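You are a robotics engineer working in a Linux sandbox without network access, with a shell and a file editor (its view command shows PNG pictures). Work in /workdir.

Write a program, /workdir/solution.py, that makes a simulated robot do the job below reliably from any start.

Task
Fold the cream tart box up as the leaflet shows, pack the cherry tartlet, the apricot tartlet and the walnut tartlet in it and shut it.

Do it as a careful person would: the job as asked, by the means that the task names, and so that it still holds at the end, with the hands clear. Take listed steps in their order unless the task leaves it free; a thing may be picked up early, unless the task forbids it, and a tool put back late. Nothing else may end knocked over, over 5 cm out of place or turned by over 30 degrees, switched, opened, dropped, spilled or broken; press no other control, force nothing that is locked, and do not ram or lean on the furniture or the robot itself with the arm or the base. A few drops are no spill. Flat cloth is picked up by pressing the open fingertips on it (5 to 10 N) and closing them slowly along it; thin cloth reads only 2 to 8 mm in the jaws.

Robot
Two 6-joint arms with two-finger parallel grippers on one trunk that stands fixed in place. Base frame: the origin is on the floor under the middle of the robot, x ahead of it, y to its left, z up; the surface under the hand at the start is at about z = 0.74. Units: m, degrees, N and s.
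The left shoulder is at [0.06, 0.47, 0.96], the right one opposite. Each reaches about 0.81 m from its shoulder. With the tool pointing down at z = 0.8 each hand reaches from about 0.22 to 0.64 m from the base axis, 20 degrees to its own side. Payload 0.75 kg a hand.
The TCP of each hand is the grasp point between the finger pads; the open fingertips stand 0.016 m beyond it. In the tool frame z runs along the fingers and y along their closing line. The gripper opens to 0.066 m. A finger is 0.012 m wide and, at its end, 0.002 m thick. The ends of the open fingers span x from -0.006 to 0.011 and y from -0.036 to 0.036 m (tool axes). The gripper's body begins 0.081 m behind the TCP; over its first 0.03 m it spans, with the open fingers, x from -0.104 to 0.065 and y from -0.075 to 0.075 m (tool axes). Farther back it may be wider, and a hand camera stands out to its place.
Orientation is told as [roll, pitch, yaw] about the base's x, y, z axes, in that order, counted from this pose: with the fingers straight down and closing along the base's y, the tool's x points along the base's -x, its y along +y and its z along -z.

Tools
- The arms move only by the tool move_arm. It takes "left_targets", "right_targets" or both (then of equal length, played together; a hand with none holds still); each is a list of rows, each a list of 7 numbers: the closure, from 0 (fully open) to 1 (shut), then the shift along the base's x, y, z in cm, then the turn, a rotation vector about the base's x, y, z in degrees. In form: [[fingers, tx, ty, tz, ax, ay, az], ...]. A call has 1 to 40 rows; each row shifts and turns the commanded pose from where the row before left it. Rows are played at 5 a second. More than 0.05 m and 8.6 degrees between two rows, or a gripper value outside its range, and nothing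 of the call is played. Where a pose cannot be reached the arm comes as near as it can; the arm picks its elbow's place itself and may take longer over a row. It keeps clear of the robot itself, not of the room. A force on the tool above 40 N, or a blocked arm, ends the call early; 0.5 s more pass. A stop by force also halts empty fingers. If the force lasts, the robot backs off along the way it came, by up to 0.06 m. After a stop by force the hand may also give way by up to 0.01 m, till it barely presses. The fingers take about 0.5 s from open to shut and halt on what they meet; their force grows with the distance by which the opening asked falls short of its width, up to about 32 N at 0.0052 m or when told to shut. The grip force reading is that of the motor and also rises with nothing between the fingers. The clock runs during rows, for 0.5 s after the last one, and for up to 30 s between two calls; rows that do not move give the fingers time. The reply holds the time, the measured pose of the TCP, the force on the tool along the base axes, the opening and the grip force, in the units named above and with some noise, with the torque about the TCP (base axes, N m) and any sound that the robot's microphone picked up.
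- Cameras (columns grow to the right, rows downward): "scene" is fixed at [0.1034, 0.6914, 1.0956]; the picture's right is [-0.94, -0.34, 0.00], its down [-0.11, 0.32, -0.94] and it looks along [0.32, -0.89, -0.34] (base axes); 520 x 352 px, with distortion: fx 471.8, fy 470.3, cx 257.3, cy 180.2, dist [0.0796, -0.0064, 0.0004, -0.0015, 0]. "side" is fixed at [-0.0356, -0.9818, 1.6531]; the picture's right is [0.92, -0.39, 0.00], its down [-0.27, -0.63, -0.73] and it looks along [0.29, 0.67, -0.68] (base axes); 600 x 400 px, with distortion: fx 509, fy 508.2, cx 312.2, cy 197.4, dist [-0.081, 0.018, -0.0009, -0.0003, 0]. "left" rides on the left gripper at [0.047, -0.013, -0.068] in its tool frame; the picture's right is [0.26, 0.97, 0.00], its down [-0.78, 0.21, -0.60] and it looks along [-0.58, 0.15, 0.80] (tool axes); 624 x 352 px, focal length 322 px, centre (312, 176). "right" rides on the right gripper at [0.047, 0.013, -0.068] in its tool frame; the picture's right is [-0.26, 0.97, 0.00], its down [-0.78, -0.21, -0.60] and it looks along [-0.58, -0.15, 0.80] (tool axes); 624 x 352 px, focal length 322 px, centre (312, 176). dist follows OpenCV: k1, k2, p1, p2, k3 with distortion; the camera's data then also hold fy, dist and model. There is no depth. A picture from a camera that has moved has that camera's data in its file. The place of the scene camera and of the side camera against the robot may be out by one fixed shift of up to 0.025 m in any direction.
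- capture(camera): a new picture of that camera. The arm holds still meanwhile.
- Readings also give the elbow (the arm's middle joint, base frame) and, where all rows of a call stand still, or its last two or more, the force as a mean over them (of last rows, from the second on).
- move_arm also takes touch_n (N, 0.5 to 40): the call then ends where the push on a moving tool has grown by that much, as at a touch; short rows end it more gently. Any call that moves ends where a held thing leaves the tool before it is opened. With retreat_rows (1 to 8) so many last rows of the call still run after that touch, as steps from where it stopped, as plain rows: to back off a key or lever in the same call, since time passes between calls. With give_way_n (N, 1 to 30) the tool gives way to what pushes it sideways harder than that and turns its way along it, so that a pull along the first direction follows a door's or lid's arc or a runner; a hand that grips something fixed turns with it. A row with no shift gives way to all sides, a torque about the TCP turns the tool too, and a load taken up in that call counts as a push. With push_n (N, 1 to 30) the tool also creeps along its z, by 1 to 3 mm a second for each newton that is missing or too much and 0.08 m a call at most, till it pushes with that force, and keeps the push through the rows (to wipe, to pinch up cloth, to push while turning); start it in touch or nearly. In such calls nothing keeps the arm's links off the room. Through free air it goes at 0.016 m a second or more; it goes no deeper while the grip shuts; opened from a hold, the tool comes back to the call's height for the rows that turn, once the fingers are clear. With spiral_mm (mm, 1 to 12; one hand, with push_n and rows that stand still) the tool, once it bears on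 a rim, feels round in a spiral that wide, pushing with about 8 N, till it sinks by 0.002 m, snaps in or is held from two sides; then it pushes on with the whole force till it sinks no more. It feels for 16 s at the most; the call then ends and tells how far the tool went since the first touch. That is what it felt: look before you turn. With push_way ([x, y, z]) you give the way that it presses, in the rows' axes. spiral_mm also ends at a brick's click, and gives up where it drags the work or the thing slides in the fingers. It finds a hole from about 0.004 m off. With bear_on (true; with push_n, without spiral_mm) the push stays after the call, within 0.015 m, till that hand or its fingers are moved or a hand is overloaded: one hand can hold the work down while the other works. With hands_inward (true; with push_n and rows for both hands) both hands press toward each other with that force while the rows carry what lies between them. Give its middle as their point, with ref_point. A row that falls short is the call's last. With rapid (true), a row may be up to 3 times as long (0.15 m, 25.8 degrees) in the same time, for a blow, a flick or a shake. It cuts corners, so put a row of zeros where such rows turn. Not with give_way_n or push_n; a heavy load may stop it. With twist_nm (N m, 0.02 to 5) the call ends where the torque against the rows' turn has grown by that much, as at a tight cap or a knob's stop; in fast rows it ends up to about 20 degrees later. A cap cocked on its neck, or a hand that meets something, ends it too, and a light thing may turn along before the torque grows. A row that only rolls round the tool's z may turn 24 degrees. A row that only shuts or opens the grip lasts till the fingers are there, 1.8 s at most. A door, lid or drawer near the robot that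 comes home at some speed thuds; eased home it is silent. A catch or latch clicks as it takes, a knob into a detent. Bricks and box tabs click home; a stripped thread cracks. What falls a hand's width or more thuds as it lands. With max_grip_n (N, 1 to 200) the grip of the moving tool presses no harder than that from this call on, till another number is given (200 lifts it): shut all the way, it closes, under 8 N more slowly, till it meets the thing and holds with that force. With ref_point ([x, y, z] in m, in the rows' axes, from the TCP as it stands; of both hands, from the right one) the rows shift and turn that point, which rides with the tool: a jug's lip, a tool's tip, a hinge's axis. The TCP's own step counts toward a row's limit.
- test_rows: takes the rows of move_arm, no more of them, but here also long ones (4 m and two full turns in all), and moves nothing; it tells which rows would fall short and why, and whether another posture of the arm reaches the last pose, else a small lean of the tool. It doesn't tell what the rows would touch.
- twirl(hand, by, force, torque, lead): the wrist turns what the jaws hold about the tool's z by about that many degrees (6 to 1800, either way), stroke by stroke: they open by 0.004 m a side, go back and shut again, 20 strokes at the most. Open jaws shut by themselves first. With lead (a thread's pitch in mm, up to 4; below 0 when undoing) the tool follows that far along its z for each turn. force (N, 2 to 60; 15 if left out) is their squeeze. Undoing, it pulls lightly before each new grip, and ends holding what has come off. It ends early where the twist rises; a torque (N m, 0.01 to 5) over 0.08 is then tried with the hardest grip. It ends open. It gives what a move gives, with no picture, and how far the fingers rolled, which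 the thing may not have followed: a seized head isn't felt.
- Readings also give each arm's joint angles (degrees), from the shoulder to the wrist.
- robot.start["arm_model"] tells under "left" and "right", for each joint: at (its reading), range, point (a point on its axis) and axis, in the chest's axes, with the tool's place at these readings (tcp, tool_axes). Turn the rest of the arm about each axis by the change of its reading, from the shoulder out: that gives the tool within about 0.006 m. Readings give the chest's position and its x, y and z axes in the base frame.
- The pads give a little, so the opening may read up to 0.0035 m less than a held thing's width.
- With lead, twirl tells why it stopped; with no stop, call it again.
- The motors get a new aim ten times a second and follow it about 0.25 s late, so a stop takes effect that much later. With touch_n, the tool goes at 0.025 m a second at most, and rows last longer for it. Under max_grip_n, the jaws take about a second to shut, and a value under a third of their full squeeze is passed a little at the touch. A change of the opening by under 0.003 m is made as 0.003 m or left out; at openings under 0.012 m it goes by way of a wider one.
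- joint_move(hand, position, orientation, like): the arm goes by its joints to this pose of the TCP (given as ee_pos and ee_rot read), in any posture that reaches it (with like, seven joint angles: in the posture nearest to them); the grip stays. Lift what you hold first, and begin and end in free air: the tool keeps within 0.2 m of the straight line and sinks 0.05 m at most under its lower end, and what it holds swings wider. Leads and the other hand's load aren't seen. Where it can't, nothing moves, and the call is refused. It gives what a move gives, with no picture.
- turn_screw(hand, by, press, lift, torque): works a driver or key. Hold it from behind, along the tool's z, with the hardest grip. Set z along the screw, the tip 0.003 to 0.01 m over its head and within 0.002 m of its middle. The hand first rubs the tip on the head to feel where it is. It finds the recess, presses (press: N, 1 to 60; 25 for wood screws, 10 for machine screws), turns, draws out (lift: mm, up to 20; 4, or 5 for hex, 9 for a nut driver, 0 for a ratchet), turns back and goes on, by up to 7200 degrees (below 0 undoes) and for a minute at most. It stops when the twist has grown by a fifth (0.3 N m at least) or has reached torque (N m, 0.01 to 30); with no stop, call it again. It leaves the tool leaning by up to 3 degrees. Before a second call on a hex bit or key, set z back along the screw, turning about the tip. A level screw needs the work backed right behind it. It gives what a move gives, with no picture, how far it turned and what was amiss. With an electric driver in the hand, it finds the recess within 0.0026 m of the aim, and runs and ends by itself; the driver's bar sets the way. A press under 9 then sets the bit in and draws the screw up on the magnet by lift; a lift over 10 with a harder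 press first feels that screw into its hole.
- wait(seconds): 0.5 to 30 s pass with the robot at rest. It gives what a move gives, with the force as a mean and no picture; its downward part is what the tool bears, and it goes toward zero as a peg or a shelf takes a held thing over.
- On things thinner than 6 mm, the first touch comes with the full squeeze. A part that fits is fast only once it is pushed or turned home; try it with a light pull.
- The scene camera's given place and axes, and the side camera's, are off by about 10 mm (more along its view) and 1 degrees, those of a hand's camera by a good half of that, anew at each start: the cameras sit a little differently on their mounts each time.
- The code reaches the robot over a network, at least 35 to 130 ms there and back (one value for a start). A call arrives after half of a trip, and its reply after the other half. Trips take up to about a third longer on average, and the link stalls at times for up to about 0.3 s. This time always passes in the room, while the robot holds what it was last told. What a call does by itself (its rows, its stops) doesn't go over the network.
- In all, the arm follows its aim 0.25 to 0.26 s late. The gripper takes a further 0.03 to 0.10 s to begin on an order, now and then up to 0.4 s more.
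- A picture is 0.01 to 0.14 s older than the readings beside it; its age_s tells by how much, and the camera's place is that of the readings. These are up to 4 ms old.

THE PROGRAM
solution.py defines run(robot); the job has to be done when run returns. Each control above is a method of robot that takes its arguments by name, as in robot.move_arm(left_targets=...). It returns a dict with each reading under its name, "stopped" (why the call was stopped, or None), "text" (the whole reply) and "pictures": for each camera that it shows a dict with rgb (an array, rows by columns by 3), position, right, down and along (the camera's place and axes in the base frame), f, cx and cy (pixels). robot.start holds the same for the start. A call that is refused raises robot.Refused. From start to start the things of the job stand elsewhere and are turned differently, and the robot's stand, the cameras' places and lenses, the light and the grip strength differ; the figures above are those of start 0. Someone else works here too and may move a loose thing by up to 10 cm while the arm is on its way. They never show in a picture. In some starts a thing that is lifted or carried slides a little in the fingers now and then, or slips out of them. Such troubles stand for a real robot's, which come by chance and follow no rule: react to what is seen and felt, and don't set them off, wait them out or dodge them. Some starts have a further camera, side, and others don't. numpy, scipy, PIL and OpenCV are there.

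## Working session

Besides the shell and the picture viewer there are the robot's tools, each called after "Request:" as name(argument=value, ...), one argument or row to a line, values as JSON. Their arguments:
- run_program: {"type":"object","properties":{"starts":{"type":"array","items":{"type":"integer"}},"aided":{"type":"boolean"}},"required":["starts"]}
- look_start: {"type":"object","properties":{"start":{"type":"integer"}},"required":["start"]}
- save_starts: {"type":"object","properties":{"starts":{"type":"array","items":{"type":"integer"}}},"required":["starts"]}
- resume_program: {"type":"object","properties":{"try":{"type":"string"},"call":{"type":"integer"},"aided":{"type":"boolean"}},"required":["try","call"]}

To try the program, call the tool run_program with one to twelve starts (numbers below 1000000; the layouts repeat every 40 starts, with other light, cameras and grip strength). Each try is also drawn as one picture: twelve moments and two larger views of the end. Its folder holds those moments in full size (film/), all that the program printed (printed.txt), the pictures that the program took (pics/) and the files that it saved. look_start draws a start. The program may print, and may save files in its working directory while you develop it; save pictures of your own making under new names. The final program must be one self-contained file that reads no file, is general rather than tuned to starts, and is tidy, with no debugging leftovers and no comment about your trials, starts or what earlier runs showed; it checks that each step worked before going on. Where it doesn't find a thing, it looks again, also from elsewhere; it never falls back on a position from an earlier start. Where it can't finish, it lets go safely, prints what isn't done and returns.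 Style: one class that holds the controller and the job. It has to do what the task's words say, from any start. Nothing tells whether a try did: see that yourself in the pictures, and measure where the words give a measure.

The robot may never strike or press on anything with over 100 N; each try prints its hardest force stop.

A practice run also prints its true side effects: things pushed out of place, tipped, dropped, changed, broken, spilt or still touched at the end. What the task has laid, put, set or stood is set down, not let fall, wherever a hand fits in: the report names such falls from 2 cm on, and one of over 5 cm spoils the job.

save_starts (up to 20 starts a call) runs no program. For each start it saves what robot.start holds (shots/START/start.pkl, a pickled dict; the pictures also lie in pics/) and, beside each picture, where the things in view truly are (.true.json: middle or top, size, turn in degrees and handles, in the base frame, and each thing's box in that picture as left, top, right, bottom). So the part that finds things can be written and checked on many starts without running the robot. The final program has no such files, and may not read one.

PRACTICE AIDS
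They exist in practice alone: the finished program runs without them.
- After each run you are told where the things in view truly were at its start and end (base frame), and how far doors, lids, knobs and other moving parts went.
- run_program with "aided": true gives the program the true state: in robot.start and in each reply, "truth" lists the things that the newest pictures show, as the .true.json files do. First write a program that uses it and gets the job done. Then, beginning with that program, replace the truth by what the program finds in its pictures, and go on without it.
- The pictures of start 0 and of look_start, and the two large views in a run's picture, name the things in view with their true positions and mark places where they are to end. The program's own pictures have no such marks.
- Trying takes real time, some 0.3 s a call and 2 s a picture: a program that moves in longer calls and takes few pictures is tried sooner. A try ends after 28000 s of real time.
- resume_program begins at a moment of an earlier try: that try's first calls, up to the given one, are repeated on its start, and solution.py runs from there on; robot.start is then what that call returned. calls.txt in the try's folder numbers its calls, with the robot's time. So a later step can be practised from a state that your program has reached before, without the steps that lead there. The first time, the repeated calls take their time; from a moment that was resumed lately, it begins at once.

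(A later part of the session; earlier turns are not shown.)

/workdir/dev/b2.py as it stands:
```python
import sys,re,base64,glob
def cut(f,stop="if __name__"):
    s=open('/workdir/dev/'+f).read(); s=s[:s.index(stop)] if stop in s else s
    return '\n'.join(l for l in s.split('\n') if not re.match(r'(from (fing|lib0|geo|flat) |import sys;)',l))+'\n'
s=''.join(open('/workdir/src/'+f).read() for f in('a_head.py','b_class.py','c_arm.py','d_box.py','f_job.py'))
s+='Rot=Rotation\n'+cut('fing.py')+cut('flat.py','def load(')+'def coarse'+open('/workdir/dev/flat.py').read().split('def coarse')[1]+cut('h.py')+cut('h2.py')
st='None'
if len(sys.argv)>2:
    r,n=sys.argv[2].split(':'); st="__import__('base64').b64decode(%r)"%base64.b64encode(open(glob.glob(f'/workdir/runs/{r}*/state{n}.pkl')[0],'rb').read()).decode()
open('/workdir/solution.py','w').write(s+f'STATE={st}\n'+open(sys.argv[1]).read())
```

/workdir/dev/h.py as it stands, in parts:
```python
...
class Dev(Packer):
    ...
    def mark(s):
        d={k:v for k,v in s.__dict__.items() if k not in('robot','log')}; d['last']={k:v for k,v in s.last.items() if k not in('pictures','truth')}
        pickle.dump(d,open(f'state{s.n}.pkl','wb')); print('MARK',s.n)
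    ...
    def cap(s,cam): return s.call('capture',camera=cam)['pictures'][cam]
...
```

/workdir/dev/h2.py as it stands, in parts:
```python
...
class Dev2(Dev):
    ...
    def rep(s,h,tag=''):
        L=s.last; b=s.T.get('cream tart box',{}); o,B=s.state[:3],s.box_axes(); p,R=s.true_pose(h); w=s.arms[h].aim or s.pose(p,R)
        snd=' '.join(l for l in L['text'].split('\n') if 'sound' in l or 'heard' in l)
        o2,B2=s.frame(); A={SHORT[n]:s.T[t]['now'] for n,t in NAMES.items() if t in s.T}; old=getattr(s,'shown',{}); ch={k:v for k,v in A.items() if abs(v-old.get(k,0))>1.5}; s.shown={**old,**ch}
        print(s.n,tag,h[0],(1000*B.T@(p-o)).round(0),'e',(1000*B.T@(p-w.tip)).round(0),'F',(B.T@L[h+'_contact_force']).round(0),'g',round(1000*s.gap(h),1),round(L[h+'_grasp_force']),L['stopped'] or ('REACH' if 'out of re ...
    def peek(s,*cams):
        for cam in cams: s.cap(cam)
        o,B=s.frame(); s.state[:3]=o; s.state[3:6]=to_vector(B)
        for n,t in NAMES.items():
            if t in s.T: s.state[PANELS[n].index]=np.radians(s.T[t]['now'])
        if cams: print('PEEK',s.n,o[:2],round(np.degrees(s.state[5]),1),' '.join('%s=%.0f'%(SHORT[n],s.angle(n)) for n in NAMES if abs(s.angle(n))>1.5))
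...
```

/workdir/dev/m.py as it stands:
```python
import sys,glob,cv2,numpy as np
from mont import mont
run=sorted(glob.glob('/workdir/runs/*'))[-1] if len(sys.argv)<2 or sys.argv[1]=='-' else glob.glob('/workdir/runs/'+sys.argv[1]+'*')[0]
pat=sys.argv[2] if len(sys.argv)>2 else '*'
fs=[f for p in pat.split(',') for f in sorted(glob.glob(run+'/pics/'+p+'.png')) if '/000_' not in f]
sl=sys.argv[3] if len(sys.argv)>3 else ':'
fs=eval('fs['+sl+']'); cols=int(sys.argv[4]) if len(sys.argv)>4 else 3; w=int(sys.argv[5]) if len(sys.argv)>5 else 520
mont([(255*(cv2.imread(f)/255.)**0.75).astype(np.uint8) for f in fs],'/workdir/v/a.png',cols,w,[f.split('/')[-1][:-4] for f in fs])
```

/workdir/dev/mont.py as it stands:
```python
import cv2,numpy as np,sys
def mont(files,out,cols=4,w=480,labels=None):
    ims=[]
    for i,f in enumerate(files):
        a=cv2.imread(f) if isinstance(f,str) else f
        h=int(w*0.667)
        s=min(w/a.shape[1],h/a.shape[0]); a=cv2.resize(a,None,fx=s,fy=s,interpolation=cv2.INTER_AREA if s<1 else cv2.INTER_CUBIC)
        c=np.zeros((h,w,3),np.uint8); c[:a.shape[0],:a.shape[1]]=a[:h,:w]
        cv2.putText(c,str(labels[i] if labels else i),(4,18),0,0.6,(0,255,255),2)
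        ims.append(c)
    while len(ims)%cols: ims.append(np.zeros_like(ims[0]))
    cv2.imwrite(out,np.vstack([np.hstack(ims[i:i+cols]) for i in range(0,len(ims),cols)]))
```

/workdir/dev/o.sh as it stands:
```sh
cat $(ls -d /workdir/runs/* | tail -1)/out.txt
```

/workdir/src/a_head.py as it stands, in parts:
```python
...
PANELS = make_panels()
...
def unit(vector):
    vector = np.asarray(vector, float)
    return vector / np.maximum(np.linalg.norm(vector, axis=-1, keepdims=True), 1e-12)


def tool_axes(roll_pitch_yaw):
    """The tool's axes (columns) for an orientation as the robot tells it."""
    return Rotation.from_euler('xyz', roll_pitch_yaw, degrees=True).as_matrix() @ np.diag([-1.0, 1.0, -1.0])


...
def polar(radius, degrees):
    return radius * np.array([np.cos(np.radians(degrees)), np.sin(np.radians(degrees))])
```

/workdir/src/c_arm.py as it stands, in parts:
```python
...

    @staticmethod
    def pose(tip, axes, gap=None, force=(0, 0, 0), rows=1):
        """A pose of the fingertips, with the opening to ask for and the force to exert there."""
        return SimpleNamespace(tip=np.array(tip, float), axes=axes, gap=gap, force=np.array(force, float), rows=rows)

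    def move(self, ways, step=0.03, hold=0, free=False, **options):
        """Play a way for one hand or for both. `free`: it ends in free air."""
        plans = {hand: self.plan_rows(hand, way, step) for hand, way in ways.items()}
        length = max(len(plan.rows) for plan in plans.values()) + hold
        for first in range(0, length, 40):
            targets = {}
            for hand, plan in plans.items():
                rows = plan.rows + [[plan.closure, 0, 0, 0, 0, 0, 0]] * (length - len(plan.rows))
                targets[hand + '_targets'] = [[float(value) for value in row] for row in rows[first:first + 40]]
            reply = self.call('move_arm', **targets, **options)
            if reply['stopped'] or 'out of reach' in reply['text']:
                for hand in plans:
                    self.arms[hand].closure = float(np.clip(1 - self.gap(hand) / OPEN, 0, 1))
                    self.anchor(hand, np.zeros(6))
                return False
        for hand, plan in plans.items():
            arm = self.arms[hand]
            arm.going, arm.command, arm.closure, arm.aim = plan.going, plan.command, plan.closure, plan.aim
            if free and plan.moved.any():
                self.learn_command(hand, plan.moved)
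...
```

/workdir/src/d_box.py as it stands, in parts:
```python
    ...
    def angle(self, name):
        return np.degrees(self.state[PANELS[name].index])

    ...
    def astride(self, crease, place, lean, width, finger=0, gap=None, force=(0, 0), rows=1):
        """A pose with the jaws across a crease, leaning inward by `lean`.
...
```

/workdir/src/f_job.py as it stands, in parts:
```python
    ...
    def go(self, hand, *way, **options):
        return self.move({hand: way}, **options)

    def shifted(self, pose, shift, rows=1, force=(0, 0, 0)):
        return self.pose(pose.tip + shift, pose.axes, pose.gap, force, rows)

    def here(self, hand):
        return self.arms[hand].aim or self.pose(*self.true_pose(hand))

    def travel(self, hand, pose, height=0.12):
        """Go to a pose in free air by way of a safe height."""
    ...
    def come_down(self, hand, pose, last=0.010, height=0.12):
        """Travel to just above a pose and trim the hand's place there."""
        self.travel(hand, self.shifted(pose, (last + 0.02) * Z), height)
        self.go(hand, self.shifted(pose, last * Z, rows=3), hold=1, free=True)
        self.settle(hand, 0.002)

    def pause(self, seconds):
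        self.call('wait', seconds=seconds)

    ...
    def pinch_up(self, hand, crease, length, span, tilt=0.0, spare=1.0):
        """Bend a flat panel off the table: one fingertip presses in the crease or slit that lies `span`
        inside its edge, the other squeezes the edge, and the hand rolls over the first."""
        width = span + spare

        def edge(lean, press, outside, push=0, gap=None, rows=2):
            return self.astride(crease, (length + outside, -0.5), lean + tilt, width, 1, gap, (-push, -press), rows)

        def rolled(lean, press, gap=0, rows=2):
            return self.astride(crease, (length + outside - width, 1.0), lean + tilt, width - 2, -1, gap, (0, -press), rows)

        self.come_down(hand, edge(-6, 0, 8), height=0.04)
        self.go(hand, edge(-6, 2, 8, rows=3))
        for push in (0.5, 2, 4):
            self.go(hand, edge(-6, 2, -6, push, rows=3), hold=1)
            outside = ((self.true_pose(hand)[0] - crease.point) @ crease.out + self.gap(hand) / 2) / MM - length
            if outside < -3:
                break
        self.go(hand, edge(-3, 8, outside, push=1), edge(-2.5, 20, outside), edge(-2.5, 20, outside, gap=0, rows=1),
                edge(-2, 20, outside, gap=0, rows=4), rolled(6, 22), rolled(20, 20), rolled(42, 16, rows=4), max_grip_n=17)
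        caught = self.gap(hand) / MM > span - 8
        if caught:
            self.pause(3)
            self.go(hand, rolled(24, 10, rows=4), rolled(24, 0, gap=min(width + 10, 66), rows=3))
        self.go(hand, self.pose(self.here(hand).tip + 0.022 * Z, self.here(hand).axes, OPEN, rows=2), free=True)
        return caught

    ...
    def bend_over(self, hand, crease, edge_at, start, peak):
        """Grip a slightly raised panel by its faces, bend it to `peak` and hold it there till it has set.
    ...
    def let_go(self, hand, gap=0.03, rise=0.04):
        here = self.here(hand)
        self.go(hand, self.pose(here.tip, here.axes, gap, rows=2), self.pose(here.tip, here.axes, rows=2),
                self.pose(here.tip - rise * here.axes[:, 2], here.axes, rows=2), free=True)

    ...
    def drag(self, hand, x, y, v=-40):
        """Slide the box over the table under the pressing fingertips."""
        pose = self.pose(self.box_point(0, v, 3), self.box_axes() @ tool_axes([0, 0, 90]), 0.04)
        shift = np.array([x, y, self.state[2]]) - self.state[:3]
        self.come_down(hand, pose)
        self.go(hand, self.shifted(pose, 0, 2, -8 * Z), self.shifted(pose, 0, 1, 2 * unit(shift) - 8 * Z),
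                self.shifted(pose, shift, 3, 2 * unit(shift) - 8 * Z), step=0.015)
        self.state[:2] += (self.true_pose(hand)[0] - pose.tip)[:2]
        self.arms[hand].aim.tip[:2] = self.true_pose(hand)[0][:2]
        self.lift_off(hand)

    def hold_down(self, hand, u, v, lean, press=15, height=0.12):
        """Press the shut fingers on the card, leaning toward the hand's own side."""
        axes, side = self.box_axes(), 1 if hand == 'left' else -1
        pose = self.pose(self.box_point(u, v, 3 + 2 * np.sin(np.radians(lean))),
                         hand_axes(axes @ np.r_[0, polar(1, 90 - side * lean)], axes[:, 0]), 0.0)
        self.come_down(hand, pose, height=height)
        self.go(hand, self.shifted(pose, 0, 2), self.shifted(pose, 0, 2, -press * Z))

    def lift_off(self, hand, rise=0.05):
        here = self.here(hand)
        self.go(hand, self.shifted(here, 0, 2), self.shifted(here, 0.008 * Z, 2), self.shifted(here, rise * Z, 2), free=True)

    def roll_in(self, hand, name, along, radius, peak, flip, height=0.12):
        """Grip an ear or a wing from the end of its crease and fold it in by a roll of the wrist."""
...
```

```bash
cd /workdir; sh dev/o.sh
```

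```text
PEEK 22 [0.391 -0.061] -10.7 
26  r [4 -177 5] e [-1 4 2] F [1 7 6] g 40.1 0   | [4 -102 2]  
PEEK 28 [0.377 -0.163] -8.7 
33  r [130 -118 5] e [-1 -1 1] F [-2 -2 11] g 46.5 0   | [0 0 0]  
34  r [120 -119 5] e [3 -2 2] F [8 3 0] g 47.3 1   | [0 0 0]  
35  r [119 -119 5] e [2 -2 2] F [3 -2 7] g 47.7 2   | [-1 0 0]  
36  r [112 -121 18] e [0 -4 1] F [-2 -5 25] g 43.3 16   | [2 4 -3]  fs=40 fbe=-2
38  r [122 -119 15] e [6 -2 3] F [0 -1 4] g 56.6 0   | [-3 1 0]  fs=20
43  r [75 -50 27] e [2 0 2] F [1 2 4] g 1.9 33   | [4 1 -1]  fs=136
45  r [102 -49 38] e [1 1 2] F [-4 -3 3] g 1.7 33   | [2 -3 0]  fs=83
46  r [145 -107 38] e [-2 5 3] F [-6 -2 5] g 1.7 33   | [46 -58 -1]  
PEEK 48 [0.405 -0.227] -10.0 fs=80
MARK 48
51  r [-130 111 3] e [0 -1 0] F [0 -1 8] g 46.9 0   | [0 0 0]  fs=80
52  r [-129 111 3] e [-12 -1 -1] F [-9 -10 9] g 47.7 3   | [0 0 0]  
53  r [-128 112 3] e [-11 0 0] F [-12 -10 13] g 48.1 4   | [0 0 0]  
54  r [-123 112 3] e [-7 0 0] F [-11 -6 11] g 48.1 4   | [0 0 0]  
55  r [-117 114 19] e [0 2 1] F [-10 -9 28] g 43.5 16   | [0 0 0] 1 ns=38 nfe=7
57  r [-124 115 16] e [-3 3 5] F [2 4 3] g 56.2 0   | [2 0 0]  ns=18
61  r [-73 23 27] e [0 3 2] F [-5 -4 4] g 1.9 33   | [2 4 1]  ns=136 nfe=-1
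63  r [-101 21 37] e [0 1 1] F [3 5 -3] g 1.7 33   | [2 1 0]  ns=83
64  r [-149 -10 36] e [1 1 1] F [1 3 -1] g 1.7 33   | [-43 -8 12]  
PEEK 66 [0.364 -0.227] 1.0 fs=80 ns=80
MARK 66
MARK 66
```

```bash
cd /workdir; python3 - <<'E'
s=open('src/f_job.py').read()
s=s.replace('''        for push in (0.5, 2, 4):
            self.go(hand, edge(-6, 2, -6, push, rows=3), hold=1)''','''        for push, press in ((1, 1), (2, 0), (3, -1.5), (4, -3)):
            self.go(hand, edge(-6, press, -6, push, rows=3), hold=1)''')
open('src/f_job.py','w').write(s)
E
cat > dev/e20.py <<'E'
@guard
def run(c):
    h='right'
    for side,u,flips in(('far',-55,(-1,-1)),('near',55,(1,1))):
        c.peek(); c.hold_down('left',u,175,45,height=0.06)
        for end,flip in zip(('front','back'),flips):
            c.peek(); c.state[PANELS[side+' side'].index]=np.pi/2
            if not c.roll_in(h,f'{side} {end} ear',27,36,147,flip): return
            c.peek('side'); c.mark()
        c.lift_off('left')
    c.peek('side','scene')
E
python3 dev/b2.py dev/e20.py 038:66
```

```text
(no output)
```

Request:
resume_program(
  try="038_start8",
  call=66,
  aided=true,
)

```text
start 8: the program ran to its end; ended at 266 s after 42 calls; force stops 0; side effects: none; picture: runs/039_start8/film.png
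truly, at the start (base frame, m): cream tart box middle [0.391, -0.061, 0.741], turned 169.0 degrees; cherry tartlet middle [0.416, 0.274, 0.754], turned -110.0 degrees; cream tart box inside top [0.391, -0.063, 0.743], turned 169.0 degrees; apricot tartlet middle [0.492, 0.242, 0.754], turned -70.0 degrees; walnut tartlet middle [0.567, 0.21, 0.754], turned -30.0 degrees; cream tart box right side middle [0.271, -0.039, 0.741], turned to 0.0 degrees (shut 90.0, open 0.0); cream tart box back wall middle [0.37, -0.176, 0.741], turned to -0.0 degrees (shut 90.0, open 0.0); black baking tray middle [0.492, 0.242, 0.746], turned -110.0 degrees; cream tart box right back ear middle [0.25, -0.153, 0.741], turned to 0.0 degrees (shut 90.0, open 0.0); cream tart box inner wall middle [0.423, 0.109, 0.741], turned to 0.0 degrees (shut 90.0, open 0.0); cream tart box front wall middle [0.413, 0.054, 0.741], turned to -0.0 degrees (shut 90.0, open 0.0); cream tart box right front ear middle [0.292, 0.077, 0.741], turned to -0.0 degrees (shut 90.0, open 0.0); cream tart box left side middle [0.512, -0.083, 0.741], turned to 0.0 degrees (shut 90.0, open 0.0); cream tart box wall top middle [0.418, 0.082, 0.741], turned to -0.0 degrees (shut 90.0, open 0.0); cream tart box left back ear middle [0.491, -0.198, 0.741], turned to 0.0 degrees (shut 90.0, open 0.0); cream tart box lid middle [0.35, -0.285, 0.741], turned to 0.0 degrees (shut 90.0, open 0.0)
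truly, at the end (base frame, m): cream tart box middle [0.37, -0.224, 0.742], turned -177.0 degrees; cherry tartlet middle [0.416, 0.274, 0.754], turned -110.0 degrees; cream tart box inside top [0.37, -0.226, 0.743], turned -177.0 degrees; apricot tartlet middle [0.492, 0.242, 0.754], turned -70.0 degrees; walnut tartlet middle [0.567, 0.21, 0.754], turned -30.0 degrees; cream tart box right back ear middle [0.301, -0.318, 0.771], turned to 86.6 degrees (shut 90.0, open 0.0); cream tart box inner wall middle [0.362, -0.051, 0.741], turned to 0.2 degrees (shut 90.0, open 0.0); cream tart box wall top middle [0.363, -0.079, 0.742], turned to 0.1 degrees (shut 90.0, open 0.0); cream tart box left front ear middle [0.439, -0.131, 0.771], turned to 86.3 degrees (shut 90.0, open 0.0); cream tart box back wall middle [0.376, -0.341, 0.742], turned to -0.1 degrees (shut 90.0, open 0.0); cream tart box front wall middle [0.365, -0.108, 0.742], turned to -0.4 degrees (shut 90.0, open 0.0); cream tart box right side middle [0.269, -0.229, 0.767], turned to 80.4 degrees (shut 90.0, open 0.0); cream tart box left back ear middle [0.449, -0.31, 0.771], turned to 86.9 degrees (shut 90.0, open 0.0); cream tart box right front ear middle [0.293, -0.138, 0.771], turned to 86.2 degrees (shut 90.0, open 0.0); cream tart box lid middle [0.382, -0.452, 0.741], turned to 0.1 degrees (shut 90.0, open 0.0); cream tart box right lid wing middle [0.269, -0.461, 0.742], turned to 0.1 degrees (shut 90.0, open 0.0)
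truly, parts that move: cream tart box right side turns from 90 (shut) to 0 (open) degrees: 0 at the start, 0 to 135.8 on the way, 80.4 at the end; cream tart box back wall turns from 90 (shut) to 0 (open) degrees: -0 at the start, -1 to 0.3 on the way, -0.1 at the end; cream tart box right back ear turns from 90 (shut) to 0 (open) degrees: 0 at the start, -2 to 146.5 on the way, 86.6 at the end; cream tart box inner wall turns from 90 (shut) to 0 (open) degrees: 0 at the start, 0 to 0.7 on the way, 0.2 at the end; cream tart box front wall turns from 90 (shut) to 0 (open) degrees: -0 at the start, -1.1 to 0.6 on the way, -0.4 at the end; cream tart box right front ear turns from 90 (shut) to 0 (open) degrees: -0 at the start, -1.9 to 145.8 on the way, 86.2 at the end; cream tart box left side turns from 90 (shut) to 0 (open) degrees: 0 at the start, 0 to 136 on the way, 80.5 at the end; cream tart box wall top turns from 90 (shut) to 0 (open) degrees: -0 at the start, -0.2 to 0.2 on the way, 0.1 at the end
```

```bash
cd /workdir; sh dev/o.sh
```

```text
69  l [-56 176 1] e [-1 1 -3] F [-3 3 16] g 0.0 26   | [0 0 0]  ns=80
72  r [98 124 30] e [0 0 1] F [5 3 -1] g 1.7 32   | [0 0 0]  fs=90
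73  r [77 57 30] e [-1 -1 1] F [-6 -4 2] g 2.1 20   | [3 0 1]  ffe=146
75  r [60 90 29] e [-1 0 1] F [-6 -5 3] g 2.1 20   | [3 0 1]  ffe=86
PEEK 77 [0.367 -0.227] 1.8 fs=80 ffe=86 ns=80
MARK 77
80  r [99 -122 30] e [1 2 2] F [-3 0 0] g 2.3 22   | [2 1 0]  fs=88
81  r [79 -58 30] e [1 0 2] F [-7 -5 7] g 2.1 22   | [2 1 0]  fbe=147
83  r [64 -89 30] e [2 1 2] F [5 2 -1] g 2.1 21   | [3 1 0]  fs=90 fbe=87
PEEK 85 [0.37 -0.226] 2.1 fs=81 ffe=86 fbe=87 ns=80
MARK 85
89  l [55 175 3] e [0 0 -2] F [-2 2 18] g 0.0 26   | [0 0 0]  fs=80
92  r [-100 124 29] e [-1 0 1] F [3 3 0] g 1.9 29   | [0 0 0]  ns=90
93  r [-77 58 29] e [1 0 1] F [3 2 0] g 2.1 20   | [0 0 0]  ns=92 nfe=146
95  r [-62 90 29] e [0 0 0] F [-5 -5 2] g 2.1 21   | [0 0 0]  nfe=86
PEEK 97 [0.369 -0.225] 2.3 fs=80 ffe=86 fbe=87 ns=80 nfe=86
MARK 97
100  r [-99 -125 29] e [0 -1 0] F [-2 -3 -1] g 1.9 27   | [1 0 1]  
101  r [-78 -58 29] e [0 0 0] F [3 3 -1] g 2.1 21   | [2 0 1]  ns=89 nbe=146
103  r [-62 -90 29] e [0 0 1] F [4 1 0] g 2.1 20   | [2 0 1]  nbe=87
PEEK 105 [0.371 -0.225] 2.9 fs=80 ffe=86 fbe=87 ns=80 nfe=86 nbe=87
MARK 105
PEEK 108 [0.37 -0.224] 2.9 fs=80 ffe=86 fbe=87 ns=80 nfe=86 nbe=87
MARK 108
```

```bash
cd /workdir; python3 - <<'E'
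s=open('src/f_job.py').read()
s=s.replace("-8 * Z","-12 * Z").replace("2 * unit(shift) - 8 * Z","3 * unit(shift) - 12 * Z")
s+='''
    @staticmethod
    def on_inner_wall(wall, roll, radius):
        """A point on the inner wall in mm from the front crease, with the front wall up by `wall` and the two
        creases on its top bent by `roll` together."""
        return polar(50, wall) + polar(6.9, wall + roll / 2) + polar(radius, wall + roll)

    def roll_front(self, along=0):
        crease = self.crease('front wall', along, X)

        def pushing(wall, roll, lean, width, force, rows=3, gap=None):
            tip = self.on_inner_wall(wall, roll, 33) + polar(2, wall + roll - 90) + polar(2, lean) * (roll < 100)
            return self.astride(crease, tip, lean, width, -1, gap, polar(force, min(wall + roll + 90, 270)), rows)

        wall, roll = self.angle('front wall'), self.angle('wall top') + self.angle('inner wall')
        first = pushing(wall, roll, -42, 0, 0)
        self.travel('left', self.shifted(first, 0.015 * crease.out + 0.005 * Z), 0.11)
        self.go('left', first, hold=1)
        for values in ((52, 53, -38, 0, 2), (70, 63, -30, 0, 3.5), (86, 75, -18, 66, 4.5), (90, 92, -10, 66, 5),
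                       (90, 108, -6, 66, 5), (90, 112, -5, 40, 5), (90, 128, -3, 34, 5), (90, 145, 0, 27, 4),
                       (90, 162, 0, 18, 3)):
            self.go('left', pushing(*values))
        self.go('left', pushing(90, 180, 0, 9, 0, gap=0), hold=4, max_grip_n=200)
'''
open('src/f_job.py','w').write(s)
E
cat > dev/e21.py <<'E'
@guard
def run(c):
    h='right'; c.travel('left',c.pose([0.3,0.2,0.95],tool_axes([0,0,0]))); c.peek()
    if not c.pinch_up(h,c.crease('inner wall',0,X),46.4,46.4): return
    c.peek(); c.mark()
    def edge(a): b=(a-20)*0.48; return polar(50,b)+polar(6.9,b+(a-b-20)/2)+polar(46.4,a)
    if not c.bend_over(h,c.crease('front wall',0,X),edge,20,137): return
    c.let_go(h); c.peek('side'); c.mark()
    c.drag(h,0.32,-0.135); c.peek(); c.hold_down(h,0,-45,30,18,height=0.05); c.peek('side'); c.mark()
    c.roll_front(); c.cap('left'); c.mark(); c.let_go('left',0.04,0.06); c.pause(3); c.rep('left'); c.peek('side','scene')
E
python3 dev/b2.py dev/e21.py 039:108
```

```text
(no output)
```

Request:
resume_program(
  try="039_start8",
  call=108,
  aided=true,
)

```text
start 8: the program ran to its end; ended at 350 s after 37 calls; force stops 0; side effects: tart box is still touched; picture: runs/040_start8/film.png
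truly, at the start (base frame, m): cream tart box middle [0.391, -0.061, 0.741], turned 169.0 degrees; cherry tartlet middle [0.416, 0.274, 0.754], turned -110.0 degrees; cream tart box inside top [0.391, -0.063, 0.743], turned 169.0 degrees; apricot tartlet middle [0.492, 0.242, 0.754], turned -70.0 degrees; walnut tartlet middle [0.567, 0.21, 0.754], turned -30.0 degrees; cream tart box right side middle [0.271, -0.039, 0.741], turned to 0.0 degrees (shut 90.0, open 0.0); cream tart box back wall middle [0.37, -0.176, 0.741], turned to -0.0 degrees (shut 90.0, open 0.0); black baking tray middle [0.492, 0.242, 0.746], turned -110.0 degrees; cream tart box right back ear middle [0.25, -0.153, 0.741], turned to 0.0 degrees (shut 90.0, open 0.0); cream tart box inner wall middle [0.423, 0.109, 0.741], turned to 0.0 degrees (shut 90.0, open 0.0); cream tart box front wall middle [0.413, 0.054, 0.741], turned to -0.0 degrees (shut 90.0, open 0.0); cream tart box right front ear middle [0.292, 0.077, 0.741], turned to -0.0 degrees (shut 90.0, open 0.0); cream tart box left side middle [0.512, -0.083, 0.741], turned to 0.0 degrees (shut 90.0, open 0.0); cream tart box wall top middle [0.418, 0.082, 0.741], turned to -0.0 degrees (shut 90.0, open 0.0); cream tart box left back ear middle [0.491, -0.198, 0.741], turned to 0.0 degrees (shut 90.0, open 0.0); cream tart box lid middle [0.35, -0.285, 0.741], turned to 0.0 degrees (shut 90.0, open 0.0)
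truly, at the end (base frame, m): cream tart box middle [0.33, -0.144, 0.741], turned -173.0 degrees; cherry tartlet middle [0.416, 0.274, 0.754], turned -110.0 degrees; cream tart box inside top [0.33, -0.146, 0.743], turned -173.0 degrees; apricot tartlet middle [0.492, 0.242, 0.754], turned -70.0 degrees; walnut tartlet middle [0.567, 0.21, 0.754], turned -30.0 degrees; cream tart box front wall middle [0.315, -0.028, 0.741], turned to -0.0 degrees (shut 90.0, open 0.0); cream tart box back wall middle [0.345, -0.26, 0.741], turned to 0.0 degrees (shut 90.0, open 0.0); cream tart box left front ear middle [0.391, -0.045, 0.771], turned to 85.7 degrees (shut 90.0, open 0.0); cream tart box wall top middle [0.311, 0.0, 0.742], turned to 3.3 degrees (shut 90.0, open 0.0); cream tart box right front ear middle [0.246, -0.064, 0.771], turned to 85.4 degrees (shut 90.0, open 0.0); cream tart box left back ear middle [0.415, -0.224, 0.771], turned to 86.1 degrees (shut 90.0, open 0.0); cream tart box inner wall middle [0.309, 0.013, 0.764], turned to 61.2 degrees (shut 90.0, open 0.0); cream tart box right back ear middle [0.268, -0.243, 0.771], turned to 85.9 degrees (shut 90.0, open 0.0); cream tart box left side middle [0.431, -0.131, 0.766], turned to 80.1 degrees (shut 90.0, open 0.0); cream tart box right side middle [0.229, -0.157, 0.766], turned to 80.2 degrees (shut 90.0, open 0.0); cream tart box lid middle [0.36, -0.37, 0.741], turned to -0.0 degrees (shut 90.0, open 0.0)
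truly, parts that move: cream tart box right side turns from 90 (shut) to 0 (open) degrees: 0 at the start, 0 to 91.5 on the way, 80.2 at the end; cream tart box back wall turns from 90 (shut) to 0 (open) degrees: -0 at the start, -0.2 to 4.2 on the way, 0 at the end; cream tart box right back ear turns from 90 (shut) to 0 (open) degrees: 0 at the start, -1.3 to 146.5 on the way, 85.9 at the end; cream tart box inner wall turns from 90 (shut) to 0 (open) degrees: 0 at the start, 0 to 105.7 on the way, 61.2 at the end; cream tart box front wall turns from 90 (shut) to 0 (open) degrees: -0 at the start, -1.1 to 11.3 on the way, -0 at the end; cream tart box right front ear turns from 90 (shut) to 0 (open) degrees: -0 at the start, -1.7 to 145.8 on the way, 85.4 at the end; cream tart box left side turns from 90 (shut) to 0 (open) degrees: 0 at the start, 0 to 90.2 on the way, 80.1 at the end; cream tart box wall top turns from 90 (shut) to 0 (open) degrees: -0 at the start, -1.4 to 15.2 on the way, 3.3 at the end
```

```bash
cd /workdir; sh dev/o.sh
```

```text
115  r [-1 180 3] e [-1 1 0] F [0 0 5] g 46.7 0   | [0 0 0]  ns=80
116  r [0 165 4] e [0 0 1] F [4 8 -2] g 47.1 1   | [1 -6 0]  
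117  r [-2 156 20] e [-2 -2 3] F [-6 -6 28] g 44.8 15   | [4 -9 1]  WT=2 IW=41
119  r [-1 155 6] e [0 0 0] F [1 1 0] g 0.0 0 stopped in row 3 (right hand): the held thing left the tool; the commanded pose is now the measured one  | [2 3 1]  WT=-1 IW=17
MARK 120
124  r [-1 96 70] e [-1 -1 -1] F [1 1 2] g 1.9 30   | [-1 -24 1] 6 FW=11 WT=15 IW=103 BW=4
126  r [-1 140 63] e [-1 -2 0] F [-4 -5 1] g 1.9 30   | [-3 -11 0] 5 FW=4 WT=6 IW=70
PEEK 128 [0.373 -0.257] 3.9 WT=4 IW=61 fs=80 ffe=86 fbe=86 ns=80 nfe=86 nbe=86
MARK 128
131  r [-40 81 4] e [5 -5 1] F [1 -9 16] g 40.3 1   | [-35 116 3]  FW=0 WT=4 IW=60 BW=0
135  r [0 -45 5] e [0 0 1] F [-5 -1 22] g 0.0 8   | [0 0 0]  
PEEK 136 [0.33 -0.144] 7.3 WT=4 IW=60 fs=80 ffe=86 fbe=86 ns=80 nfe=85 nbe=86
MARK 136
138  l [2 165 31] e [2 0 -1] F [-2 5 2] g 0.0 26   | [0 0 0]  IW=63
139  l [-1 117 76] e [-1 -2 -2] F [-3 4 0] g 0.0 26   | [0 0 0]  IW=61
140  l [-4 87 77] e [-4 -1 -3] F [-2 5 1] g 0.0 26   | [0 0 0]  
141  l [-2 96 53] e [-2 2 -6] F [-2 7 1] g 65.9 0   | [0 0 0]  
142  l [-1 92 42] e [-1 4 -9] F [-2 8 1] g 65.9 0   | [0 0 0]  
143  l [-1 92 34] e [-1 5 -9] F [-3 9 2] g 65.9 0   | [0 0 0]  
144  l [-1 80 32] e [-1 6 -11] F [-3 10 0] g 40.1 0   | [0 0 0]  
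145  l [-1 78 25] e [-1 3 -10] F [-3 10 0] g 34.0 0   | [0 0 0]  
Traceback (most recent call last):
  File "solution.py", line 693, in run
    try: f(c)
         ~^^^
  File "solution.py", line 709, in run
    c.roll_front(); c.cap('left'); c.mark(); c.let_go('left',0.04,0.06); c.pause(3); c.rep('left'); c.peek('side','scene')
    ~~~~~~~~~~~~^^
  File "solution.py", line 496, in roll_front
    self.go('left', pushing(*values))
    ~~~~~~~^^^^^^^^^^^^^^^^^^^^^^^^^^
  File "solution.py", line 675, in go
    r=s.move({h:list(way)},**kw)
  File "solution.py", line 248, in move
    plans = {hand: self.plan_rows(hand, way, step) for hand, way in ways.items()}
                   ~~~~~~~~~~~~~~^^^^^^^^^^^^^^^^^
  File "solution.py", line 224, in plan_rows
    raise RuntimeError('the %s arm cannot reach there' % hand)
RuntimeError: the left arm cannot reach there

MARK 145
```

```bash
cd /workdir; cat > dev/e22.py <<'E'
@guard
def run(c):
    h='right'; a=c.here(h); d=np.array([-0.012,0.03,0])
    c.go(h,c.shifted(a,d,5,3*unit(d)-18*Z),c.shifted(a,d,2,-18*Z)); c.peek('side'); c.mark()
    cr=c.crease('front wall',0,X); h='left'
    def P(b,wt,iw,r,lean,f,gap=0,w=0,rows=3):
        phi=b+wt+iw; tip=polar(50,b)+polar(6.9,b+wt)+polar(r,phi)+polar(1.5,phi-90)+polar(2,lean)
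        return c.astride(cr,tip,lean,w,-1,gap,polar(f,phi+70),rows)
    first=P(0,4,60,18,-45,0); c.come_down(h,c.shifted(first,0.03*cr.out),height=0.08); c.go(h,c.shifted(first,0.02*cr.out,2),first,hold=1)
    for b,lean in((10,-45),(20,-45),(35,-45),(50,-45),(65,-42),(80,-40),(92,-40)): c.go(h,P(b,8,66,18,lean,3))
    c.cap('side'); c.mark()
    for wt,iw in((20,75),(35,85)): c.go(h,P(92,wt,iw,18,-35,6))
    c.pause(8); c.rep(h); c.go(h,c.shifted(c.here(h),0.04*Z+0.04*cr.out,6),hold=3); c.peek('side')
E
python3 dev/b2.py dev/e22.py 040:136
```

```text
(no output)
```

Request:
resume_program(
  try="040_start8",
  call=136,
  aided=true,
)

```text
start 8: the program ran to its end; ended at 368 s after 19 calls; force stops 0; side effects: tart box is still touched; picture: runs/041_start8/film.png
truly, at the start (base frame, m): cream tart box middle [0.391, -0.061, 0.741], turned 169.0 degrees; cherry tartlet middle [0.416, 0.274, 0.754], turned -110.0 degrees; cream tart box inside top [0.391, -0.063, 0.743], turned 169.0 degrees; apricot tartlet middle [0.492, 0.242, 0.754], turned -70.0 degrees; walnut tartlet middle [0.567, 0.21, 0.754], turned -30.0 degrees; cream tart box right side middle [0.271, -0.039, 0.741], turned to 0.0 degrees (shut 90.0, open 0.0); cream tart box back wall middle [0.37, -0.176, 0.741], turned to -0.0 degrees (shut 90.0, open 0.0); black baking tray middle [0.492, 0.242, 0.746], turned -110.0 degrees; cream tart box right back ear middle [0.25, -0.153, 0.741], turned to 0.0 degrees (shut 90.0, open 0.0); cream tart box inner wall middle [0.423, 0.109, 0.741], turned to 0.0 degrees (shut 90.0, open 0.0); cream tart box front wall middle [0.413, 0.054, 0.741], turned to -0.0 degrees (shut 90.0, open 0.0); cream tart box right front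 ear middle [0.292, 0.077, 0.741], turned to -0.0 degrees (shut 90.0, open 0.0); cream tart box left side middle [0.512, -0.083, 0.741], turned to 0.0 degrees (shut 90.0, open 0.0); cream tart box wall top middle [0.418, 0.082, 0.741], turned to -0.0 degrees (shut 90.0, open 0.0); cream tart box left back ear middle [0.491, -0.198, 0.741], turned to 0.0 degrees (shut 90.0, open 0.0); cream tart box lid middle [0.35, -0.285, 0.741], turned to 0.0 degrees (shut 90.0, open 0.0)
truly, at the end (base frame, m): cream tart box middle [0.329, -0.122, 0.741], turned -173.0 degrees; cherry tartlet middle [0.416, 0.274, 0.754], turned -110.0 degrees; cream tart box inside top [0.329, -0.123, 0.743], turned -173.0 degrees; apricot tartlet middle [0.492, 0.242, 0.754], turned -70.0 degrees; walnut tartlet middle [0.567, 0.21, 0.754], turned -30.0 degrees; cream tart box back wall middle [0.343, -0.237, 0.742], turned to 0.0 degrees (shut 90.0, open 0.0); cream tart box left back ear middle [0.414, -0.202, 0.771], turned to 86.1 degrees (shut 90.0, open 0.0); cream tart box right back ear middle [0.267, -0.22, 0.771], turned to 85.9 degrees (shut 90.0, open 0.0); cream tart box inner wall middle [0.31, 0.036, 0.764], turned to 61.2 degrees (shut 90.0, open 0.0); cream tart box front wall middle [0.315, -0.006, 0.742], turned to 0.2 degrees (shut 90.0, open 0.0); cream tart box wall top middle [0.312, 0.023, 0.742], turned to 3.2 degrees (shut 90.0, open 0.0); cream tart box left front ear middle [0.391, -0.023, 0.771], turned to 85.7 degrees (shut 90.0, open 0.0); cream tart box right front ear middle [0.246, -0.041, 0.771], turned to 85.4 degrees (shut 90.0, open 0.0); cream tart box left side middle [0.43, -0.109, 0.766], turned to 80.1 degrees (shut 90.0, open 0.0); cream tart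 box right side middle [0.228, -0.134, 0.766], turned to 80.2 degrees (shut 90.0, open 0.0); cream tart box lid middle [0.357, -0.348, 0.742], turned to -0.1 degrees (shut 90.0, open 0.0)
truly, parts that move: cream tart box right side turns from 90 (shut) to 0 (open) degrees: 0 at the start, 0 to 80.4 on the way, 80.2 at the end; cream tart box back wall turns from 90 (shut) to 0 (open) degrees: -0 at the start, -0.1 to 4.2 on the way, 0 at the end; cream tart box right back ear turns from 90 (shut) to 0 (open) degrees: 0 at the start, 0 to 86.6 on the way, 85.9 at the end; cream tart box inner wall turns from 90 (shut) to 0 (open) degrees: 0 at the start, 0 to 105.7 on the way, 61.2 at the end; cream tart box front wall turns from 90 (shut) to 0 (open) degrees: -0 at the start, -0.4 to 11.3 on the way, 0.2 at the end; cream tart box right front ear turns from 90 (shut) to 0 (open) degrees: -0 at the start, -0 to 86.2 on the way, 85.4 at the end; cream tart box left side turns from 90 (shut) to 0 (open) degrees: 0 at the start, 0 to 80.5 on the way, 80.1 at the end; cream tart box wall top turns from 90 (shut) to 0 (open) degrees: -0 at the start, -1.4 to 15.2 on the way, 3.2 at the end
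```

```bash
cd /workdir; sh dev/o.sh
```

```text
137  r [2 -25 4] e [10 -11 0] F [-4 -11 27] g 0.0 8   | [2 20 0]  
PEEK 138 [0.329 -0.124] 6.9 WT=4 IW=60 fs=80 ffe=86 fbe=86 ns=80 nfe=85 nbe=86
MARK 138
142  l [1 159 16] e [1 0 0] F [-2 6 2] g 0.0 26   | [0 1 0]  IW=64
143  l [1 148 33] e [1 -4 4] F [0 3 -3] g 0.0 26   | [0 1 0]  FW=7 WT=7 IW=84
144  l [0 143 42] e [0 -3 3] F [1 2 -2] g 0.0 26   | [0 2 0]  IW=91
145  l [-3 130 56] e [-3 -5 5] F [0 0 -3] g 0.0 26   | [0 2 0]  FW=0 WT=3 IW=63
146  l [-4 116 62] e [-4 -4 2] F [-1 4 2] g 0.0 26   | [0 2 0]  
147  l [-3 101 64] e [-3 -3 -1] F [-1 4 2] g 0.0 25   | [0 2 0]  
148  l [-4 85 64] e [-4 -2 -1] F [0 6 1] g 0.0 26   | [0 2 0]  
149  l [-4 73 60] e [-4 0 -3] F [-2 5 1] g 0.0 26   | [0 2 0]  
MARK 150
151  l [-6 75 46] e [-6 4 -10] F [-2 6 0] g 0.0 26   | [0 2 0]  
152  l [-4 80 35] e [-4 8 -13] F [0 -1 1] g 0.0 26   | [0 2 0]  
153  l [-4 80 35] e [-4 8 -13] F [0 -1 2] g 0.0 26   | [0 2 0]  
154  l [-2 112 87] e [-2 1 -1] F [1 -6 -3] g 0.0 26   | [0 2 0]  
PEEK 155 [0.329 -0.122] 7.0 WT=3 IW=61 fs=80 ffe=86 fbe=86 ns=80 nfe=85 nbe=86
MARK 155
```

```bash
cd /workdir; cat > dev/e22.py <<'E'
@guard
def run(c):
    cr=c.crease('front wall',0,X); h='left'
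    def pt(b,wt,phi,r): return polar(50,b)+polar(6.9,b+wt)+polar(r,phi)
    def G(b,phi,gap=None,f=0,rows=2): return c.astride(cr,pt(b,3,phi,24),phi-90,0,0,gap,polar(f,b+90),rows)
    first=G(0,64,30); c.travel(h,c.shifted(first,-0.04*first.axes[:,2]),0.08); c.go(h,first,hold=1,free=True)
    c.go(h,G(0,64,0.5),hold=2,max_grip_n=20)
    for b,phi in((20,70),(45,78),(70,85),(94,88)): c.go(h,G(b,phi,0.5,2,3))
    c.pause(8); c.go(h,G(56,80,0.5,0,5)); c.let_go(h); c.peek('side'); c.mark()
    cr=c.crease('front wall',0,X)
    def P(b,wt,phi,lean,w,f=(0,0),rows=3,gap=None): return c.astride(cr,pt(b,wt,phi,30)+polar(1.5,phi-90)+polar(2,lean)*(phi<170),lean,w,-1,gap,f,rows)
    phi=c.angle('front wall')+c.angle('wall top')+c.angle('inner wall'); first=P(54,3,phi,-45,40)
    c.travel(h,c.shifted(first,0.02*cr.out),0.12); c.go(h,first,hold=1)
    for a in((56,5,110,-45,40),(58,8,140,-45,40),(58,10,168,-45,40),(58,10,168,-45,30),(75,12,185,-28,30,(-2,0)),(91,15,205,-10,30,(-3,0))): c.go(h,P(*a))
    c.cap(h); c.mark()
    for a in((91,20,225,-4,25,(-3,-1)),(91,30,245,0,18,(-2,-1))): c.go(h,P(*a))
    c.go(h,P(91,60,268,0,10,gap=0),hold=4,max_grip_n=200); c.cap(h); c.mark()
E
python3 dev/b2.py dev/e22.py 041:138
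```

```text
(no output)
```

Request:
resume_program(
  try="041_start8",
  call=138,
  aided=true,
)

```text
start 8: the program ran to its end; ended at 377 s after 24 calls; force stops 0; side effects: tart box is still touched; tart box inner is still touched; picture: runs/042_start8/film.png
truly, at the start (base frame, m): cream tart box middle [0.391, -0.061, 0.741], turned 169.0 degrees; cherry tartlet middle [0.416, 0.274, 0.754], turned -110.0 degrees; cream tart box inside top [0.391, -0.063, 0.743], turned 169.0 degrees; apricot tartlet middle [0.492, 0.242, 0.754], turned -70.0 degrees; walnut tartlet middle [0.567, 0.21, 0.754], turned -30.0 degrees; cream tart box right side middle [0.271, -0.039, 0.741], turned to 0.0 degrees (shut 90.0, open 0.0); cream tart box back wall middle [0.37, -0.176, 0.741], turned to -0.0 degrees (shut 90.0, open 0.0); black baking tray middle [0.492, 0.242, 0.746], turned -110.0 degrees; cream tart box right back ear middle [0.25, -0.153, 0.741], turned to 0.0 degrees (shut 90.0, open 0.0); cream tart box inner wall middle [0.423, 0.109, 0.741], turned to 0.0 degrees (shut 90.0, open 0.0); cream tart box front wall middle [0.413, 0.054, 0.741], turned to -0.0 degrees (shut 90.0, open 0.0); cream tart box right front ear middle [0.292, 0.077, 0.741], turned to -0.0 degrees (shut 90.0, open 0.0); cream tart box left side middle [0.512, -0.083, 0.741], turned to 0.0 degrees (shut 90.0, open 0.0); cream tart box wall top middle [0.418, 0.082, 0.741], turned to -0.0 degrees (shut 90.0, open 0.0); cream tart box left back ear middle [0.491, -0.198, 0.741], turned to 0.0 degrees (shut 90.0, open 0.0); cream tart box lid middle [0.35, -0.285, 0.741], turned to 0.0 degrees (shut 90.0, open 0.0)
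truly, at the end (base frame, m): cream tart box middle [0.33, -0.122, 0.741], turned -173.0 degrees; cherry tartlet middle [0.416, 0.274, 0.754], turned -110.0 degrees; cream tart box inside top [0.33, -0.124, 0.743], turned -173.0 degrees; apricot tartlet middle [0.492, 0.242, 0.754], turned -70.0 degrees; walnut tartlet middle [0.567, 0.21, 0.754], turned -30.0 degrees; cream tart box wall top middle [0.32, -0.047, 0.793], turned to 12.1 degrees (shut 90.0, open 0.0); cream tart box inner wall middle [0.323, -0.072, 0.801], turned to 48.4 degrees (shut 90.0, open 0.0); cream tart box front wall middle [0.319, -0.038, 0.766], turned to 106.4 degrees (shut 90.0, open 0.0); cream tart box back wall middle [0.344, -0.238, 0.742], turned to 0.0 degrees (shut 90.0, open 0.0); cream tart box left back ear middle [0.423, -0.201, 0.776], turned to 86.1 degrees (shut 90.0, open 0.0); cream tart box left front ear middle [0.414, -0.046, 0.772], turned to 143.4 degrees (shut 90.0, open 0.0); cream tart box right back ear middle [0.258, -0.221, 0.776], turned to 85.9 degrees (shut 90.0, open 0.0); cream tart box right front ear middle [0.23, -0.069, 0.772], turned to 143.4 degrees (shut 90.0, open 0.0); cream tart box left side middle [0.437, -0.109, 0.764], turned to 64.5 degrees (shut 90.0, open 0.0); cream tart box right side middle [0.222, -0.135, 0.764], turned to 64.5 degrees (shut 90.0, open 0.0); cream tart box lid middle [0.357, -0.348, 0.742], turned to -0.0 degrees (shut 90.0, open 0.0)
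truly, parts that move: cream tart box right side turns from 90 (shut) to 0 (open) degrees: 0 at the start, 0 to 80.2 on the way, 64.5 at the end; cream tart box back wall turns from 90 (shut) to 0 (open) degrees: -0 at the start, -0 to 0.1 on the way, 0 at the end; cream tart box right back ear turns from 90 (shut) to 0 (open) degrees: 0 at the start, 0 to 85.9 on the way, 85.9 at the end; cream tart box inner wall turns from 90 (shut) to 0 (open) degrees: 0 at the start, -0.8 to 66.3 on the way, 48.4 at the end; cream tart box front wall turns from 90 (shut) to 0 (open) degrees: -0 at the start, -0 to 106.4 on the way, 106.4 at the end; cream tart box right front ear turns from 90 (shut) to 0 (open) degrees: -0 at the start, -0 to 152.2 on the way, 143.4 at the end; cream tart box left side turns from 90 (shut) to 0 (open) degrees: 0 at the start, 0 to 80.1 on the way, 64.5 at the end; cream tart box wall top turns from 90 (shut) to 0 (open) degrees: -0 at the start, -0 to 13.3 on the way, 12.1 at the end
```

```bash
cd /workdir; sh dev/o.sh; python3 dev/m.py - '*' ':' 2 624
```

```text
141  l [0 160 22] e [0 1 -1] F [1 -3 0] g 2.1 20   | [0 1 0]  
142  l [-1 155 40] e [-1 2 -4] F [0 2 -7] g 2.1 19   | [0 1 0]  FW=18 IW=50
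143  l [-1 140 62] e [-1 3 -4] F [-3 9 -2] g 2.3 20   | [0 2 0]  FW=42 IW=36
144  l [-1 115 77] e [-1 2 -2] F [-4 11 0] g 2.5 20   | [0 2 0]  FW=68 WT=1 IW=20
145  l [-1 91 80] e [-1 3 -2] F [-4 15 2] g 2.5 20   | [1 2 0]  FW=92 IW=-0 ffe=98 nfe=98
147  l [-1 128 72] e [-1 1 -1] F [2 -6 -1] g 2.1 19   | [1 2 0]  FW=58 IW=20 ffe=87 nfe=86
PEEK 149 [0.33 -0.122] 7.1 FW=52 WT=2 IW=20 fs=80 ffe=87 fbe=86 ns=80 nfe=86 nbe=86
MARK 149
151  l [2 149 61] e [2 -1 1] F [-2 5 1] g 40.1 0   | [-1 0 0]  FW=54 WT=3 IW=23
152  l [1 129 63] e [1 -1 0] F [-2 4 2] g 40.1 0   | [-1 0 0]  FW=66 IW=26
153  l [3 115 56] e [3 0 1] F [-1 5 2] g 40.1 0   | [-1 0 0]  FW=78 IW=28
154  l [4 104 49] e [4 -3 7] F [-1 5 8] g 40.5 1   | [-1 0 0]  FW=89 WT=5 IW=34 ffe=89 nfe=89
155  l [4 102 51] e [4 -2 5] F [-2 3 -2] g 29.8 0   | [-1 0 0]  
156  l [3 88 52] e [3 0 3] F [-3 12 4] g 29.3 0   | [-1 0 0]  FW=102 WT=11 IW=41 fs=71 ffe=142 ns=73 nfe=149
157  l [3 69 53] e [3 -7 9] F [-1 9 6] g 29.6 0   | [-1 0 0]  WT=13 IW=64 ffe=145 ns=70 nfe=145
MARK 158
159  l [3 67 54] e [3 -11 17] F [-2 10 12] g 25.3 3   | [-1 0 0]  
160  l [3 69 53] e [3 -14 22] F [-2 7 15] g 19.4 6   | [-1 0 0]  FW=105 IW=66 fs=69 ffe=152 nfe=152
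161  l [4 73 56] e [4 -14 31] F [1 -7 12] g 0.0 24   | [0 0 0]  IW=48 fs=64 ffe=143 ns=64 nfe=143
MARK 162
MARK 162
```

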